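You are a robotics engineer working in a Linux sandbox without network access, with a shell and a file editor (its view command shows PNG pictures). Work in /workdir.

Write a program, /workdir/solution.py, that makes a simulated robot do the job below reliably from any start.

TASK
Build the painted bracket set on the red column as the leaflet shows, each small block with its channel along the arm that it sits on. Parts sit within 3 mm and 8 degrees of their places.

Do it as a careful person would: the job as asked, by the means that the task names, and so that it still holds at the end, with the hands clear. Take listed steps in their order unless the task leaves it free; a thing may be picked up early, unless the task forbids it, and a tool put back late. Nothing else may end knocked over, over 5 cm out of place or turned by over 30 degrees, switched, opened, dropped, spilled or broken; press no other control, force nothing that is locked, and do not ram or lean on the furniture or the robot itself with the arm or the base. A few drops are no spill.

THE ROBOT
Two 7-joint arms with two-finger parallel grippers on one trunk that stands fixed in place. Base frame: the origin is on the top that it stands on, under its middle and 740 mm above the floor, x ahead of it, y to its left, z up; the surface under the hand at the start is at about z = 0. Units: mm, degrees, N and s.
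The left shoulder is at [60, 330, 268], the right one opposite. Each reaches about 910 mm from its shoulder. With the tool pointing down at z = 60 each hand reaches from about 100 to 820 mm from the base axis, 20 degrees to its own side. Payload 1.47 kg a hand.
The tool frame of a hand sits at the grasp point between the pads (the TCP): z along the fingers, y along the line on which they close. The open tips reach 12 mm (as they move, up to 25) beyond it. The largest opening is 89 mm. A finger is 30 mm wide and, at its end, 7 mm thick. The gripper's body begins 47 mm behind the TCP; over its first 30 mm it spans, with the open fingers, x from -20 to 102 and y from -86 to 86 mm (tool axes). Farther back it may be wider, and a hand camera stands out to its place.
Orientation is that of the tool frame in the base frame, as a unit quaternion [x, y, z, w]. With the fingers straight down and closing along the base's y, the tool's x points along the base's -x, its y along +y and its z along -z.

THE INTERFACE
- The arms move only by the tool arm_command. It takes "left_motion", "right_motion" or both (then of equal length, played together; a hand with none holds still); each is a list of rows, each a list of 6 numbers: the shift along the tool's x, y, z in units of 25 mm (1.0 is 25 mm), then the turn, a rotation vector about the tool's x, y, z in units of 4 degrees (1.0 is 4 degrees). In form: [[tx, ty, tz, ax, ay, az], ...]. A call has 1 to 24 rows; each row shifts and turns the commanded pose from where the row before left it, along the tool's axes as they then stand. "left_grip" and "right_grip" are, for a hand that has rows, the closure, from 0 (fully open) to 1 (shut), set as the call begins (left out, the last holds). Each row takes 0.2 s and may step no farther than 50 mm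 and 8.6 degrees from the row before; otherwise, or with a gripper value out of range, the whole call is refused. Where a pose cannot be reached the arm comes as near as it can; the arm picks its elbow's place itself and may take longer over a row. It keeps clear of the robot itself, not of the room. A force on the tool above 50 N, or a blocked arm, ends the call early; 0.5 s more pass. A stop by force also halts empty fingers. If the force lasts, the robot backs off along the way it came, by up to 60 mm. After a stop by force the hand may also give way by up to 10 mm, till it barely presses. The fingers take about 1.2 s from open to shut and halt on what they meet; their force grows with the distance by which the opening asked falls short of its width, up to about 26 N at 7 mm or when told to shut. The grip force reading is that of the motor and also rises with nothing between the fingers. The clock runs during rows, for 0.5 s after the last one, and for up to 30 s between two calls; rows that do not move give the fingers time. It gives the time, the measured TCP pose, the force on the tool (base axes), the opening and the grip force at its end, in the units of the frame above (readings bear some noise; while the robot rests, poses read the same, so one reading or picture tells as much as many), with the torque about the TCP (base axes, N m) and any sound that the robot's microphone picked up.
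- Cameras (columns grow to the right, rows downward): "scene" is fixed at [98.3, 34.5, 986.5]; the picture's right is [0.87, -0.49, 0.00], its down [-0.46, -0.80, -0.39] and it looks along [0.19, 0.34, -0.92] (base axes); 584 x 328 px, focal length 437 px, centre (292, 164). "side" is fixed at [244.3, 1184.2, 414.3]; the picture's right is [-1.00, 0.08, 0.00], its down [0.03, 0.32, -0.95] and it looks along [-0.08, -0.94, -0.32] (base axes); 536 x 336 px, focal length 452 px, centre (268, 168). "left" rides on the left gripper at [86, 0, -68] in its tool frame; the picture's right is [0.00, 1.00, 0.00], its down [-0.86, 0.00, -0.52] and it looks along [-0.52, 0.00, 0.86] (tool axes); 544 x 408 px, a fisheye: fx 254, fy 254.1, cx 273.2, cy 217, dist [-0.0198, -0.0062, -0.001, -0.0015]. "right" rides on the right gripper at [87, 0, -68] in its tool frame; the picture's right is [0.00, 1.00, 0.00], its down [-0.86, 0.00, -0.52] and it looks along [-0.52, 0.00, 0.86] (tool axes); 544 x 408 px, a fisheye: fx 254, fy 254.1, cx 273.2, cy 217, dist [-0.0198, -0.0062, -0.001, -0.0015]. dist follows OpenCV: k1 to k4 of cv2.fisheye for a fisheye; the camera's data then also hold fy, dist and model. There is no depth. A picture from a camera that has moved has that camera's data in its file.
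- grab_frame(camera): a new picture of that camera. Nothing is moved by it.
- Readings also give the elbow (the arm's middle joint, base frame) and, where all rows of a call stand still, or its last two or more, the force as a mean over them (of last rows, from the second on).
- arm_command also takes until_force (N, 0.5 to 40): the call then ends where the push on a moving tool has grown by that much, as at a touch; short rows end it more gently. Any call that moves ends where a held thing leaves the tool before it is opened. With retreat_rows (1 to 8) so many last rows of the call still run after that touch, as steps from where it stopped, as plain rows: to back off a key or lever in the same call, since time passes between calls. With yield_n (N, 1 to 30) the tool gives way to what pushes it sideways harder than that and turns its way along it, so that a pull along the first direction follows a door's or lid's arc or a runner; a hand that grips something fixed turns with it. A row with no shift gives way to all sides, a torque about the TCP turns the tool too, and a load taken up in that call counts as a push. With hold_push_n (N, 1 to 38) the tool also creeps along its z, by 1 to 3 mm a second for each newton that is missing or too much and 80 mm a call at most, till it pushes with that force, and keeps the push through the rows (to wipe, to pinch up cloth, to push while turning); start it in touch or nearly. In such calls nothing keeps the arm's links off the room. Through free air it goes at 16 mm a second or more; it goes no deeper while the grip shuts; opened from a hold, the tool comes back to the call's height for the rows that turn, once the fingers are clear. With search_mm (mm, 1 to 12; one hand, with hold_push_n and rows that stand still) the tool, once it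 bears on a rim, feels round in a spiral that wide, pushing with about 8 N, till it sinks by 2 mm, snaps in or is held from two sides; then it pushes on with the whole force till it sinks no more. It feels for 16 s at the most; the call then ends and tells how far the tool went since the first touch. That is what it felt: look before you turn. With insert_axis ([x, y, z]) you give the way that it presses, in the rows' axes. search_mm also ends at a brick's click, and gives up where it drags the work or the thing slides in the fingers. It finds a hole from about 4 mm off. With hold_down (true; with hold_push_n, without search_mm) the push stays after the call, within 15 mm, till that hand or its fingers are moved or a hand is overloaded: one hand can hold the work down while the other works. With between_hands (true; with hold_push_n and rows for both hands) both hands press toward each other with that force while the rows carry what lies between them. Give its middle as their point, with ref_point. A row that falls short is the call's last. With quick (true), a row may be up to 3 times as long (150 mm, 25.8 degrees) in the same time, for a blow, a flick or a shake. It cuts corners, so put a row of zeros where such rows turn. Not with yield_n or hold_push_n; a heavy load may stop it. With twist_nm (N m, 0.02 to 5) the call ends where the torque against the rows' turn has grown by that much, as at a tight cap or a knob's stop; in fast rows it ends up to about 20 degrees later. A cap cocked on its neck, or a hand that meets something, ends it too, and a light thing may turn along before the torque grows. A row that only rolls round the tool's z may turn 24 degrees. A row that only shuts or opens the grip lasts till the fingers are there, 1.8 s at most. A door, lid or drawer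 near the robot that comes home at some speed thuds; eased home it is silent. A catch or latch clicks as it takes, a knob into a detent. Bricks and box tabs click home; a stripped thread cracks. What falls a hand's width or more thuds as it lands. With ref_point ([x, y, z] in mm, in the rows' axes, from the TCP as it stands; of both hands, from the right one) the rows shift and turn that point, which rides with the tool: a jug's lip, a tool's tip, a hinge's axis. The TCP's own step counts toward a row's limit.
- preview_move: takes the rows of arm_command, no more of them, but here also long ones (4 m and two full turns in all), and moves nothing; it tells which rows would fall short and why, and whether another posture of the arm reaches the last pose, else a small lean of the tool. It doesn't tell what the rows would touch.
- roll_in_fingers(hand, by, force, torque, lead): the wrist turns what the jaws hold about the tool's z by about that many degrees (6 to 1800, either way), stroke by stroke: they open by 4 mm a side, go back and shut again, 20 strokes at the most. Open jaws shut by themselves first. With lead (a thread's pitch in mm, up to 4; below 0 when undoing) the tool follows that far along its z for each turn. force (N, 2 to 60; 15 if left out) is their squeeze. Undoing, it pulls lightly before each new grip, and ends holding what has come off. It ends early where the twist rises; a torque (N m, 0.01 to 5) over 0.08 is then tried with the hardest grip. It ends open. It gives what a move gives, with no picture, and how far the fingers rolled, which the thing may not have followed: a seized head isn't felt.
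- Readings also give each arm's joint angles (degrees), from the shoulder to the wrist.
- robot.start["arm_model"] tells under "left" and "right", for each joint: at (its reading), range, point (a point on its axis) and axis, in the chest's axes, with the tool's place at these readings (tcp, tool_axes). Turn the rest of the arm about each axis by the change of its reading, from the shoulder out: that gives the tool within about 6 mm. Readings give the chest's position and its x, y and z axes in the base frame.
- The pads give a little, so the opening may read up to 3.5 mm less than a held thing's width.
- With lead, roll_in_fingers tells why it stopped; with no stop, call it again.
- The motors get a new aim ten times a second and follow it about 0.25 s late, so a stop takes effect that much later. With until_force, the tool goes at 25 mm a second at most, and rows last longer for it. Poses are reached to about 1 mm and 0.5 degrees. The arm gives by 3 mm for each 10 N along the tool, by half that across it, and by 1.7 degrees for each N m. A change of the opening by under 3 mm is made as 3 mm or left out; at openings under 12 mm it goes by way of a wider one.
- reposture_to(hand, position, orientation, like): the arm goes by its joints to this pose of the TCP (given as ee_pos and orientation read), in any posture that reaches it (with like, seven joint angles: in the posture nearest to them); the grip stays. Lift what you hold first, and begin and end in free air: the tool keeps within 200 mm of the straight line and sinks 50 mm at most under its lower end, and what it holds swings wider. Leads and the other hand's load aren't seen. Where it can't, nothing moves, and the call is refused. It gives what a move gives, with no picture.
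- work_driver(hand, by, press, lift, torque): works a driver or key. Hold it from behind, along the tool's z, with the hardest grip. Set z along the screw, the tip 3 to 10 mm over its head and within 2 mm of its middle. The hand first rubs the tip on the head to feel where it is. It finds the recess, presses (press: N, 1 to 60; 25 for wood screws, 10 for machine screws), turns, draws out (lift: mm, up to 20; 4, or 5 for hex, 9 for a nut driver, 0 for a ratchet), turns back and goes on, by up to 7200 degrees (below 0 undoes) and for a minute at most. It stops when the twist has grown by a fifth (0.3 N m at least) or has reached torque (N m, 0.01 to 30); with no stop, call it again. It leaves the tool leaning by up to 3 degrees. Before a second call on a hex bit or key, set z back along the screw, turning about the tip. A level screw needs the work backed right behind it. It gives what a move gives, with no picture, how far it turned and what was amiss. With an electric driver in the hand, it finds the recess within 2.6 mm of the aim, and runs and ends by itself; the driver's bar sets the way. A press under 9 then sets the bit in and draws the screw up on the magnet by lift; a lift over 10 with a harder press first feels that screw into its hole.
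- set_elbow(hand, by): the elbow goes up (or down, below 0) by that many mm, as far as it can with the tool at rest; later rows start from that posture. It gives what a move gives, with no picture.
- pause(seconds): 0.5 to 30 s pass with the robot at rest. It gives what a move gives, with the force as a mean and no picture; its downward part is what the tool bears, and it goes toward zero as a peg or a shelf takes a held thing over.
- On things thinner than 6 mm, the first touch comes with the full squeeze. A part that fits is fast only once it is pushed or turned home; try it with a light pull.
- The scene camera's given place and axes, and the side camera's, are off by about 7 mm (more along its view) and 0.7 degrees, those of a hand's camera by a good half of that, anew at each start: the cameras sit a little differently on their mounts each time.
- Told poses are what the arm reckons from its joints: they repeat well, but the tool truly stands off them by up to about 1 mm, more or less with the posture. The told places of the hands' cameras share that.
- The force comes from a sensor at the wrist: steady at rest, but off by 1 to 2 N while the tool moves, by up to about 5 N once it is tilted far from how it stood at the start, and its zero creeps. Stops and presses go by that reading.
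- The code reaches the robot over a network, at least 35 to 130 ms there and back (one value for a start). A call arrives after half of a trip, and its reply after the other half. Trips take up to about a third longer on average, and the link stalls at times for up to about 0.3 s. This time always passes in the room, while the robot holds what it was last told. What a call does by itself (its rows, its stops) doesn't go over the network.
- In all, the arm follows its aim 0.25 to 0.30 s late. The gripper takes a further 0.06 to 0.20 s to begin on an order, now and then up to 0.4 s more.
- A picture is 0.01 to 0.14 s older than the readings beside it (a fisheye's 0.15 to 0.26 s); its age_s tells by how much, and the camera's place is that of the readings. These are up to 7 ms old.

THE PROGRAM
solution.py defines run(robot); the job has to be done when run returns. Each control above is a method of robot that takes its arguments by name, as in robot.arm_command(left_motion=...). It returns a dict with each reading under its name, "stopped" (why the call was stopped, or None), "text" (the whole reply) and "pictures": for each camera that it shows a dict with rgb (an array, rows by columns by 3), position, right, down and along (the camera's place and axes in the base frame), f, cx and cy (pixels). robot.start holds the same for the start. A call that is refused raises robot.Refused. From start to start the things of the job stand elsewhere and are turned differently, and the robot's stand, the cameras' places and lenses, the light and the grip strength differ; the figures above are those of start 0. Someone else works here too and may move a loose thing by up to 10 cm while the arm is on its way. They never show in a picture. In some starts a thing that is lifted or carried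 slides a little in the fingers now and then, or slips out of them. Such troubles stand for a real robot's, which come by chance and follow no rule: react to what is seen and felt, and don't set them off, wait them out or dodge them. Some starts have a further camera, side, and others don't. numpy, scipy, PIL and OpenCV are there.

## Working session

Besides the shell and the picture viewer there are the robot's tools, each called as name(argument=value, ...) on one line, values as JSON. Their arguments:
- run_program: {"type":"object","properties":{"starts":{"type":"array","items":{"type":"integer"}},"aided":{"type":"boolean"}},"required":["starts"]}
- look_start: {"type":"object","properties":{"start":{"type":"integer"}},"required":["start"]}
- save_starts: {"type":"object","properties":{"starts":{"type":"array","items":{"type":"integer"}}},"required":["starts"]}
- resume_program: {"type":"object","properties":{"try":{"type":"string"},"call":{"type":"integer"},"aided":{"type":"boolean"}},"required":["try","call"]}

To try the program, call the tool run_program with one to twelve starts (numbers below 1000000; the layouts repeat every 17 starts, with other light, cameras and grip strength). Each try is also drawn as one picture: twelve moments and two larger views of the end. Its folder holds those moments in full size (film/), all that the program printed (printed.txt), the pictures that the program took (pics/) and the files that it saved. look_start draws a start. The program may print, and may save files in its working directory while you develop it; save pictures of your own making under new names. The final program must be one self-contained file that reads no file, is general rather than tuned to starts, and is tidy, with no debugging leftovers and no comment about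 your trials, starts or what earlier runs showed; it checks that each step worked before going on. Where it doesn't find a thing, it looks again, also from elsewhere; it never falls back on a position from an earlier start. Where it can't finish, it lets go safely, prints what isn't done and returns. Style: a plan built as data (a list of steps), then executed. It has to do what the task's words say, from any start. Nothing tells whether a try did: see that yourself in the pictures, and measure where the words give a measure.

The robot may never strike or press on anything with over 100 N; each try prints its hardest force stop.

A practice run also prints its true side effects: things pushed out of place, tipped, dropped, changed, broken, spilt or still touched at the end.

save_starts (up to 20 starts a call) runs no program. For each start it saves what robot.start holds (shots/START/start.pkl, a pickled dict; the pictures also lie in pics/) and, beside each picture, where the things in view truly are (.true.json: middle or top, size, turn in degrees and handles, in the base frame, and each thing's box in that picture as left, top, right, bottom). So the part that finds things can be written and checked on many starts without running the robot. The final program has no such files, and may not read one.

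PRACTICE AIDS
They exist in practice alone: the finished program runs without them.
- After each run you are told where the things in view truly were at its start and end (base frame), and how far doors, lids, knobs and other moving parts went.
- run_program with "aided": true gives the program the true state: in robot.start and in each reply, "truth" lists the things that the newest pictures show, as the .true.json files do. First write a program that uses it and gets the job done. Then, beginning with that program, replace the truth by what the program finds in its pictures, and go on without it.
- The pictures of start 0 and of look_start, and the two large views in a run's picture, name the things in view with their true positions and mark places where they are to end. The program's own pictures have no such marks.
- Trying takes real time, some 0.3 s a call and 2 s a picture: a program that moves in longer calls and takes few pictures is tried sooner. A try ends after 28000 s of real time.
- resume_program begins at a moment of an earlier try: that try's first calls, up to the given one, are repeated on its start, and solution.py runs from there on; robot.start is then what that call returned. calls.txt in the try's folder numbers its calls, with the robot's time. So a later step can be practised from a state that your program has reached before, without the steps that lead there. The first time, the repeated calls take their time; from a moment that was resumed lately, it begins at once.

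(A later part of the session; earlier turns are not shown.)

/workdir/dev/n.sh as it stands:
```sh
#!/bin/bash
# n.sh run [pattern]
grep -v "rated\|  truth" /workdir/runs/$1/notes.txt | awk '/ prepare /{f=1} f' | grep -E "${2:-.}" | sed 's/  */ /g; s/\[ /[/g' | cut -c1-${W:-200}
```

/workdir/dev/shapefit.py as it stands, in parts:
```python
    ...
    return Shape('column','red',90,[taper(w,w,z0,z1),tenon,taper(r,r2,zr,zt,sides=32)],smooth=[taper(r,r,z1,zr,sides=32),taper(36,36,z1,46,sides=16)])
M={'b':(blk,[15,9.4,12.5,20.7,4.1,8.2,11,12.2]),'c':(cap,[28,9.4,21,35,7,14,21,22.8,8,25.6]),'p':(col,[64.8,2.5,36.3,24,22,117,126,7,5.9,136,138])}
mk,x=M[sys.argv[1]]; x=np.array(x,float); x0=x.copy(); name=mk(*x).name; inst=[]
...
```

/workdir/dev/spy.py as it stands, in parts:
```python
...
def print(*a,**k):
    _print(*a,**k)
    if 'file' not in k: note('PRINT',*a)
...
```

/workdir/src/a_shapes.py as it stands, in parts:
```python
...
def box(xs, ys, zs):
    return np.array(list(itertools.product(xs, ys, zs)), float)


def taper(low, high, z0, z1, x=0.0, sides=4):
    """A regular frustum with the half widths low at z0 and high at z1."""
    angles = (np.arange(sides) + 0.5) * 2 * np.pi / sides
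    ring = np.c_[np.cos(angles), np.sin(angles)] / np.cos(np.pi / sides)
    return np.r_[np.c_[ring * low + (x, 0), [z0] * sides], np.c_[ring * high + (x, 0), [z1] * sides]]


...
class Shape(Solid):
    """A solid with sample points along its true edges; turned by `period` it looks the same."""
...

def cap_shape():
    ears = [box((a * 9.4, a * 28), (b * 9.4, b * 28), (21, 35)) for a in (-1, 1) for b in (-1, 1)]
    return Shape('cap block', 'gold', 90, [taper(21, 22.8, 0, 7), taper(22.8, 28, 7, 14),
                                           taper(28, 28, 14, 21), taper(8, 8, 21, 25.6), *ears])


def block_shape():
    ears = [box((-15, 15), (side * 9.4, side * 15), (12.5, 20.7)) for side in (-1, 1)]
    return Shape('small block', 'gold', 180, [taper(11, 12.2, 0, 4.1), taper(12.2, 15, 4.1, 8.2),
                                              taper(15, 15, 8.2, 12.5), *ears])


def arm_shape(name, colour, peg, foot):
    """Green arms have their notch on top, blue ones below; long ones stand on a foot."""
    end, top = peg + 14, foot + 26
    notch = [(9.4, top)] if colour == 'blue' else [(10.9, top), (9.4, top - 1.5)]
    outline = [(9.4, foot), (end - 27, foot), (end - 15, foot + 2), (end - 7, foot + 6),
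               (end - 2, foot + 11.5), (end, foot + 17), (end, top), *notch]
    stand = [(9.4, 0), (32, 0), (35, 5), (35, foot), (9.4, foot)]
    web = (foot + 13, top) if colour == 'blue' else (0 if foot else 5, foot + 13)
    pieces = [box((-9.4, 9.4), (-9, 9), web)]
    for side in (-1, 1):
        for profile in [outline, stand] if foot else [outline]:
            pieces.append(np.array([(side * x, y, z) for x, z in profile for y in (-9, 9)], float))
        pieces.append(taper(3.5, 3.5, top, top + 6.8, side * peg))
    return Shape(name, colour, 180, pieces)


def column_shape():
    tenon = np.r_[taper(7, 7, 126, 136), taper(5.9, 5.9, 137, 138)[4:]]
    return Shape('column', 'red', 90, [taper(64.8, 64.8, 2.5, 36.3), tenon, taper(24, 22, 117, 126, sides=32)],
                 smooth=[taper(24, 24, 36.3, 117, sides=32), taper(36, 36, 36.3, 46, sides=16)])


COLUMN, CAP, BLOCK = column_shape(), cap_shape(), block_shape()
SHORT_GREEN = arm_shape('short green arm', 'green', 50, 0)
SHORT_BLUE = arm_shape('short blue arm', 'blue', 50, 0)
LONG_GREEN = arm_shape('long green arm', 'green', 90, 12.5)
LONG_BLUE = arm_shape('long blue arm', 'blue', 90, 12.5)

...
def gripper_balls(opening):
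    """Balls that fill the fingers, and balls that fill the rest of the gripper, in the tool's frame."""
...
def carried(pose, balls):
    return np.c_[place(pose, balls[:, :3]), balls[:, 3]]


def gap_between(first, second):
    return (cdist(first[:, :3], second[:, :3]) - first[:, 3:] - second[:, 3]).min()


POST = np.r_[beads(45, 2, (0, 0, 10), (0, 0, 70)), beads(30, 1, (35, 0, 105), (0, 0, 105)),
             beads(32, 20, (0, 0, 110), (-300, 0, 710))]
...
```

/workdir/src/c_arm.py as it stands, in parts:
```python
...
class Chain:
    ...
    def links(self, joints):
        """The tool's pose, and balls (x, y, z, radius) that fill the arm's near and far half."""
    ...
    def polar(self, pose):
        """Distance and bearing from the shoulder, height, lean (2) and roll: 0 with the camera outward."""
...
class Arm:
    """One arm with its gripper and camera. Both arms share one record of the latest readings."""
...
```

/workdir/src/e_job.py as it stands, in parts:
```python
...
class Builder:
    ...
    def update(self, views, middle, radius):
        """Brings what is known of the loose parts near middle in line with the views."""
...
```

```bash
cd /workdir && python3 - <<'E'
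p='dev/shapefit.py'; s=open(p).read()
s=s.replace("M={","""def mkarm(name,colour):
    def f(peg,foot,h,w,e,pw,ph,nw,fw,fw2):
        end,top=e,foot+h
        notch=[(nw,top)] if colour=='blue' else [(nw+1.5,top),(nw,top-1.5)]
        outline=[(nw,foot),(end-27,foot),(end-15,foot+2),(end-7,foot+6),(end-2,foot+11.5),(end,foot+17.01),(end,top),*notch]
        stand=[(nw,0),(fw,0),(fw2,5.01),(fw2,foot),(nw,foot)]
        L='long' in name
        web=(foot+13.01,top) if colour=='blue' else (0 if L else 5,foot+13.01)
        pieces=[box((-nw,nw),(-w,w),web)]
        for side in (-1,1):
            for profile in [outline,stand] if L else [outline]: pieces.append(np.array([(side*x,y,z) for x,z in profile for y in (-w,w)],float))
            pieces.append(taper(pw,pw,top,top+ph,side*peg))
        return Shape(name,colour,180,pieces)
    return f
M={'lg':(mkarm('long green arm','green'),[90,12.5,26,9.01,104,3.52,6.8,9.4,32,35]),'lb':(mkarm('long blue arm','blue'),[90,12.5,26,9.01,104,3.52,6.8,9.4,32,35]),
'sg':(mkarm('short green arm','green'),[50,0,26,9.01,64,3.52,6.8,9.4,32,35]),'sb':(mkarm('short blue arm','blue'),[50,0,26,9.01,64,3.52,6.8,9.4,32,35]),
""").replace("[28,9.4,21,35,7,14,21,22.8,8,25.6]","[28,9.4,21.02,35.01,7.03,14.05,21.03,22.8,8,25.6]").replace("1e-4","1e-5")
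open(p,'w').write(s)
E
R="015_start3 015_start9 015_start11 015_start7"
f(){ OMP_NUM_THREADS=1 python3 dev/shapefit.py $1 $R > /tmp/$1.txt 2>&1; }
( (f c; f lg; f sg) & (f lb; f sb); wait); tail -n 2 /tmp/c.txt /tmp/lg.txt /tmp/lb.txt /tmp/sg.txt /tmp/sb.txt
```

```text
==> /tmp/c.txt <==
0.831 [27.88  9.37 21.1  35.09  7.1  14.31 20.71 22.64  7.97 25.8 ]
sd [0.02 0.02 0.13 0.12 0.46 0.14 0.09 0.21 0.03 0.13]

==> /tmp/lg.txt <==
0.884 [ 90.13  13.02  25.88   8.91 103.88   3.56   6.     9.08  31.99  34.98]
sd [0.12 0.3  0.2  0.02 0.13 0.03 0.22 0.06 1.   0.98]

==> /tmp/lb.txt <==
0.773 [ 89.87  13.07  25.93   8.92 104.01   3.59   5.96   9.43  31.98  34.96]
sd [0.17 0.52 0.51 0.03 0.21 0.04 0.23 0.27 1.   0.97]

==> /tmp/sg.txt <==
0.879 [50.22 -0.02 26.12  8.96 64.09  3.62  5.89  9.08 32.   35.  ]
sd [0.09 0.3  0.22 0.02 0.1  0.03 0.14 0.05 1.   1.  ]

==> /tmp/sb.txt <==
0.934 [50.02  0.26 25.9   8.95 64.01  3.54  6.08  9.22 32.   35.  ]
sd [0.1  0.56 0.54 0.02 0.11 0.03 0.16 0.76 1.   1.  ]
```

```bash
cd /workdir && python3 - <<'E'
p='src/a_shapes.py'; s=open(p).read()
a=s.index('def cap_shape'); b=s.index('def arm_shape')
s=s[:a]+'''def block_shape(name, period, half, height, ears, boss=()):
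    """A gold block: a flared foot, a slab and, beside the channels, ears over the given spans."""
    fifth = height / 5
    return Shape(name, 'gold', period, [
        taper(0.73 * half, 0.81 * half, 0, fifth), taper(0.81 * half, half, fifth, 2 * fifth),
        taper(half, half, 2 * fifth, 3 * fifth), *boss, *(box(xs, ys, (3 * fifth, height)) for xs, ys in ears)])


'''+s[b:]
s=s.replace("top + 6.8, side","top + 6.5, side")
a=s.index('def column_shape'); b=s.index('SHORT_GREEN =')
s=s[:a]+'''def column_shape():
    tenon = np.r_[taper(7, 7, 125.2, 135.2), taper(5.8, 5.8, 135.2, 137.3)[4:]]
    return Shape('column', 'red', 90, [taper(64.8, 64.8, 2, 35.2), tenon, taper(24, 22, 116, 125.2, sides=32)],
                 smooth=[taper(24, 24, 35.2, 116, sides=32), taper(36, 36, 35.2, 45, sides=16)])


COLUMN = column_shape()
CAP = block_shape('cap block', 90, 27.9, 35, itertools.product([(9.4, 27.9), (-9.4, -27.9)], repeat=2),
                  [taper(8, 8, 21, 25.7)])
BLOCK = block_shape('small block', 180, 14.95, 21, [((-14.95, 14.95), (9.4 * s, 14.95 * s)) for s in (-1, 1)])
'''+s[b:]
open(p,'w').write(s)
E
cat > /tmp/g7.py <<'E'
exec(open('/workdir/dev/t.py').read())
C,N=pickle.load(open('runs/015_start7/log.pkl','rb')); rd={}
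arms=[Arm(None,n,dict(C[0][2])) for n in ('left','right')]
for i,(n,k,r) in enumerate(C):
    if 'refused' in r: continue
    rd.update(r)
    if n=='arm_command' and 'would meet' in r['text']:
        print(i,[l for l in r['text'].split('\n') if 'would meet' in l][0][:260])
        j=np.array(rd['right_joint angles']); tool,near,far=arms[1].chain.links(j); f,b=(carried(tool,x) for x in gripper_balls(round(rd['right_grip_width'])))
        _,ln,lf=arms[0].chain.links(np.array(rd['left_joint angles']))
        print('  ',rd['right_ee_pos'],arms[1].chain.polar(tool),j,[[round(gap_between(a,o),1) for o in (ln[:9],ln[9:],lf,POST)] for a in (f,b,far)], rd['left_joint angles'])
E
OMP_NUM_THREADS=1 python3 /tmp/g7.py
```

```text
411 right hand out of reach, approached as far as the arm can: row 3 (row 3: the arm would meet the robot's body; short by 4.0 mm and 0.0 degrees)
   [180.8, 358.1, 52.9] [ 698.04   80.07   52.08   31.98  -14.23 -114.47] [67.9 52.2  5.5 75.  39.5 50.4 80.2] [[np.float64(39.8), np.float64(137.9), np.float64(438.9), np.float64(302.7)], [np.float64(53.6), np.float64(56.9), np.float64(346.5), np.float64(287.3)], [np.float64(104.8), np.float64(39.6), np.float64(192.1), np.float64(203.2)]] [-82.2, -28.6, -2.2, 123.6, -0.9, 84.9, 0.9]
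422 right hand out of reach, approached as far as the arm can: row 3 (row 3: the arm would meet the robot's body; short by 5.0 mm and 0.0 degrees)
   [181.6, 358.8, 51.4] [ 699.35   79.93   50.82   31.96  -14.27 -114.48] [67.4 52.6  6.1 74.6 38.9 50.2 80.5] [[np.float64(41.8), np.float64(139.5), np.float64(440.7), np.float64(304.4)], [np.float64(55.2), np.float64(59.2), np.float64(348.5), np.float64(289.0)], [np.float64(106.5), np.float64(41.1), np.float64(194.2), np.float64(204.1)]] [-82.2, -28.6, -2.2, 123.6, -0.9, 84.9, 0.9]
433 right hand out of reach, approached as far as the arm can: row 2 (row 2: the arm would meet the robot's body; short by 4.0 mm and 0.0 degrees)
   [182.0, 357.1, 53.0] [ 697.81   79.87   52.87   31.68  -14.75 -114.9 ] [67.  51.7  6.7 76.  38.7 49.1 80.7] [[np.float64(42.1), np.float64(137.6), np.float64(438.7), np.float64(303.0)], [np.float64(55.2), np.float64(57.2), np.float64(346.0), np.float64(287.3)], [np.float64(106.4), np.float64(41.2), np.float64(194.0), np.float64(206.9)]] [-82.2, -28.6, -2.2, 123.6, -0.9, 84.9, 0.9]
444 right hand out of reach, approached as far as the arm can: row 2 (row 2: the arm would meet the robot's body; short by 4.0 mm and 0.0 degrees)
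   [181.3, 357.1, 53.1] [ 697.51   79.99   52.94   31.75  -14.76 -114.98] [67.9 51.6  5.5 76.  39.9 49.5 80.2] [[np.float64(40.6), np.float64(137.3), np.float64(438.3), np.float64(302.2)], [np.float64(53.9), np.float64(56.3), np.float64(345.5), np.float64(286.7)], [np.float64(105.1), np.float64(39.7), np.float64(191.6), np.float64(204.3)]] [-82.2, -28.6, -2.2, 123.6, -0.9, 84.9, 0.9]
```

```bash
cd /workdir && for r in 015_start3 015_start9 015_start11; do W=120 dev/n.sh $r "=====| down" | awk '/=====/{printf "\n%s %s %s %s: ",$4,$5,$6,$7; next} {printf "%s%s z%s F%s,%s,%s %s| ",$4,$5,$8,$12,$13,$14,substr($15,1,1)}'; done | cut -c1-330
```

```text
cap block left 0.00: [00] z0.77 F[-0.7,1.3,3.6] F| 
short green arm right: [00] z0.13 F[-0.9,-0.5,2. ]| 
short blue arm left: [00] z0.16 F[-1.,0.,2.6] F| 
lower block 1 left: [00] z0.05 F[-0.8,-0.6,1.4] F| 
lower block 2 left: [00] z0.16 F[-0.1,0.,4.3] F| 
lower block 3 left: [00] z0.42 F[-0.6,-0.5,2.2] F| 
lower block 4 left: [00] z0.25 F[-1.,0.8,2.2] F| 
long green arm right: [00] z0.5 F],[-0.5,0. 1| 
long blue arm left: [00] z-0.46 F],[-1.,0.4 -| 
upper block 1 left: [00] z1.76 F[-4.3,-0.5,4.3] F| 
upper block 2 right: 
upper block 2 right: [00] z-0.26 F[0.2,0.,1.2] F| 
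upper block 3 right: [00] z2.87 F[-0.4,-0.3,-0.4] T| [00] z3.27 F],[0.2,-2.2 1| [00.70] z3.07 F[-0.8,0.,-0.8] T| [0-0.70] z2.77 F],[-0.4,0. -| [0.700] z-0.23 F[-0.7,-0.1,0.9] F| 
upper block 4 left: [00] z0.3 F[-0.4,0.7,1.9] F| 
cap block left 3.00: [00] z1.14 F[-0.7,0.8,2.6] F| 
short green arm right: [00] z-0.14 F[0.5,0.2,0.6] T| 
short blue arm left: [00] z0.31 F[0.2,0.4,2.2] F| 
lower block 1 left: [00] z0.97 F[-1.1,1.8,3.5] F| 
lower block 2 left: [00] z0.45 F[0.2,0.,1.7] F| 
lower block 3 left: [00] z4.24 F[-1.,0.3,0.4] T| [00] z4.14 F[-0.5,0.3,0.1] T| [00.70] z4.74 F[-0.1,0.3,0.1] T| [0-0.70] z5.14 F[-0.3,0.2,-0.4] T| [0.700] z0.04 F[-0.7,0.5,2.2] F| 
lower block 4 left: [00] z0.32 F[0.2,0.7,1.5] F| 
long green arm right: [00] z-0.08 F[0.6,0.,-0.5] F| 
long blue arm left: [00] z0.37 F[0.7,-0.5,2.1] F| 
upper block 1 right: [00] z-0.98 F[0.7,0.4,0.9] F| 
upper block 2 right: [00] z-0.77 F[0.6,-0.9,0.7] F| 
upper block 3 right: [00] z-0.39 F],[0.4,-0.7 0| 
upper block 4 right: [00] z-0.02 F[1.8,-0.1,0. ]| 
cap block left 0.20: [00] z13.91 F[-0.2,0.1,0.1] T| [00] z13.81 F[-0.3,0.2,0.2] T| [00.70] z13.91 F[-0.2,0.2,-0.3] T| [0-0.70] z13.81 F[-0.4,0.2,-0.1] T| [0.700] z13.31 F[0.,0.3,-0.4] T| [-0.700] z13.51 F[0.1,0.1,-0.3] T| [0.700.70] z13.31 F[-0.1,0.3,-0.5] T| [-0.70-0.70] z13.31 F[-0.4,0.2,0. ]| [0.70-0.70] z13.31 F[-0.2,0.1,-0.
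cap block left 0.70: 
cap block left 0.50: [00] z10.64 F],[-0.8,-0.3 0| [00] z10.14 F[-0.6,0.2,-0.6] T| [00.70] z1.14 F[-1.1,-0.1,3. ]| 
short green arm left: [00] z1.69 F[-0.4,-0.4,-0.4] T| 
short blue arm left: [00] z-0.18 F[-0.9,-0.6,2.3] F| 
lower block 1 left: [00] z0.7 F[-0.4,0.4,2.5] F| 
lower block 2 left: [00] z0.94 F[-1.,-0.7,3.8] F| 
lower block 3 left: [00] z6.31 F[-1.,0.3,0.9] T| [00] z5.71 F],[-0.9,0.1 0| [00.70] z6.01 F[-1.,0.2,0.7] T| [0-0.70] z6.11 F[-0.8,0.,0.3] T| [0.700] z5.41 F[-1.,0.2,0.7] T| [-0.700] z6.91 F[-1.,0.2,0.9] T| [0.700.70] z4.51 F[-0.6,0.,-0.1] T| [-0.70-0.70] z6.11 F[-0.9,0.1,0.2] T| [0.70-0.70] z5.41 F[-1.2,0.,0.8] T| [-0.700.70] z6
lower block 3 left: [00] z0.18 F[-1.4,-0.3,2.5] F| 
lower block 4 right: [00] z0.41 F[0.2,-0.9,1.6] F| 
long green arm left: 
long green arm left: [00] z-0.04 F[-0.3,-0.4,0.4] F| 
long blue arm left: [00] z0.35 F[-0.4,-1.,1.1] F| 
upper block 1 left: [00] z-0.24 F[0.,-0.4,0.3] F| 
upper block 2 left: [00] z-0.46 F[-0.3,-1.7,2.1] F| 
upper block 3 left: [00] z-0.48 F[-0.2,-0.5,0.6] F| 
upper block 4 left: [00] z0.16 F[0.1,-0.3,0.3] F| 
```

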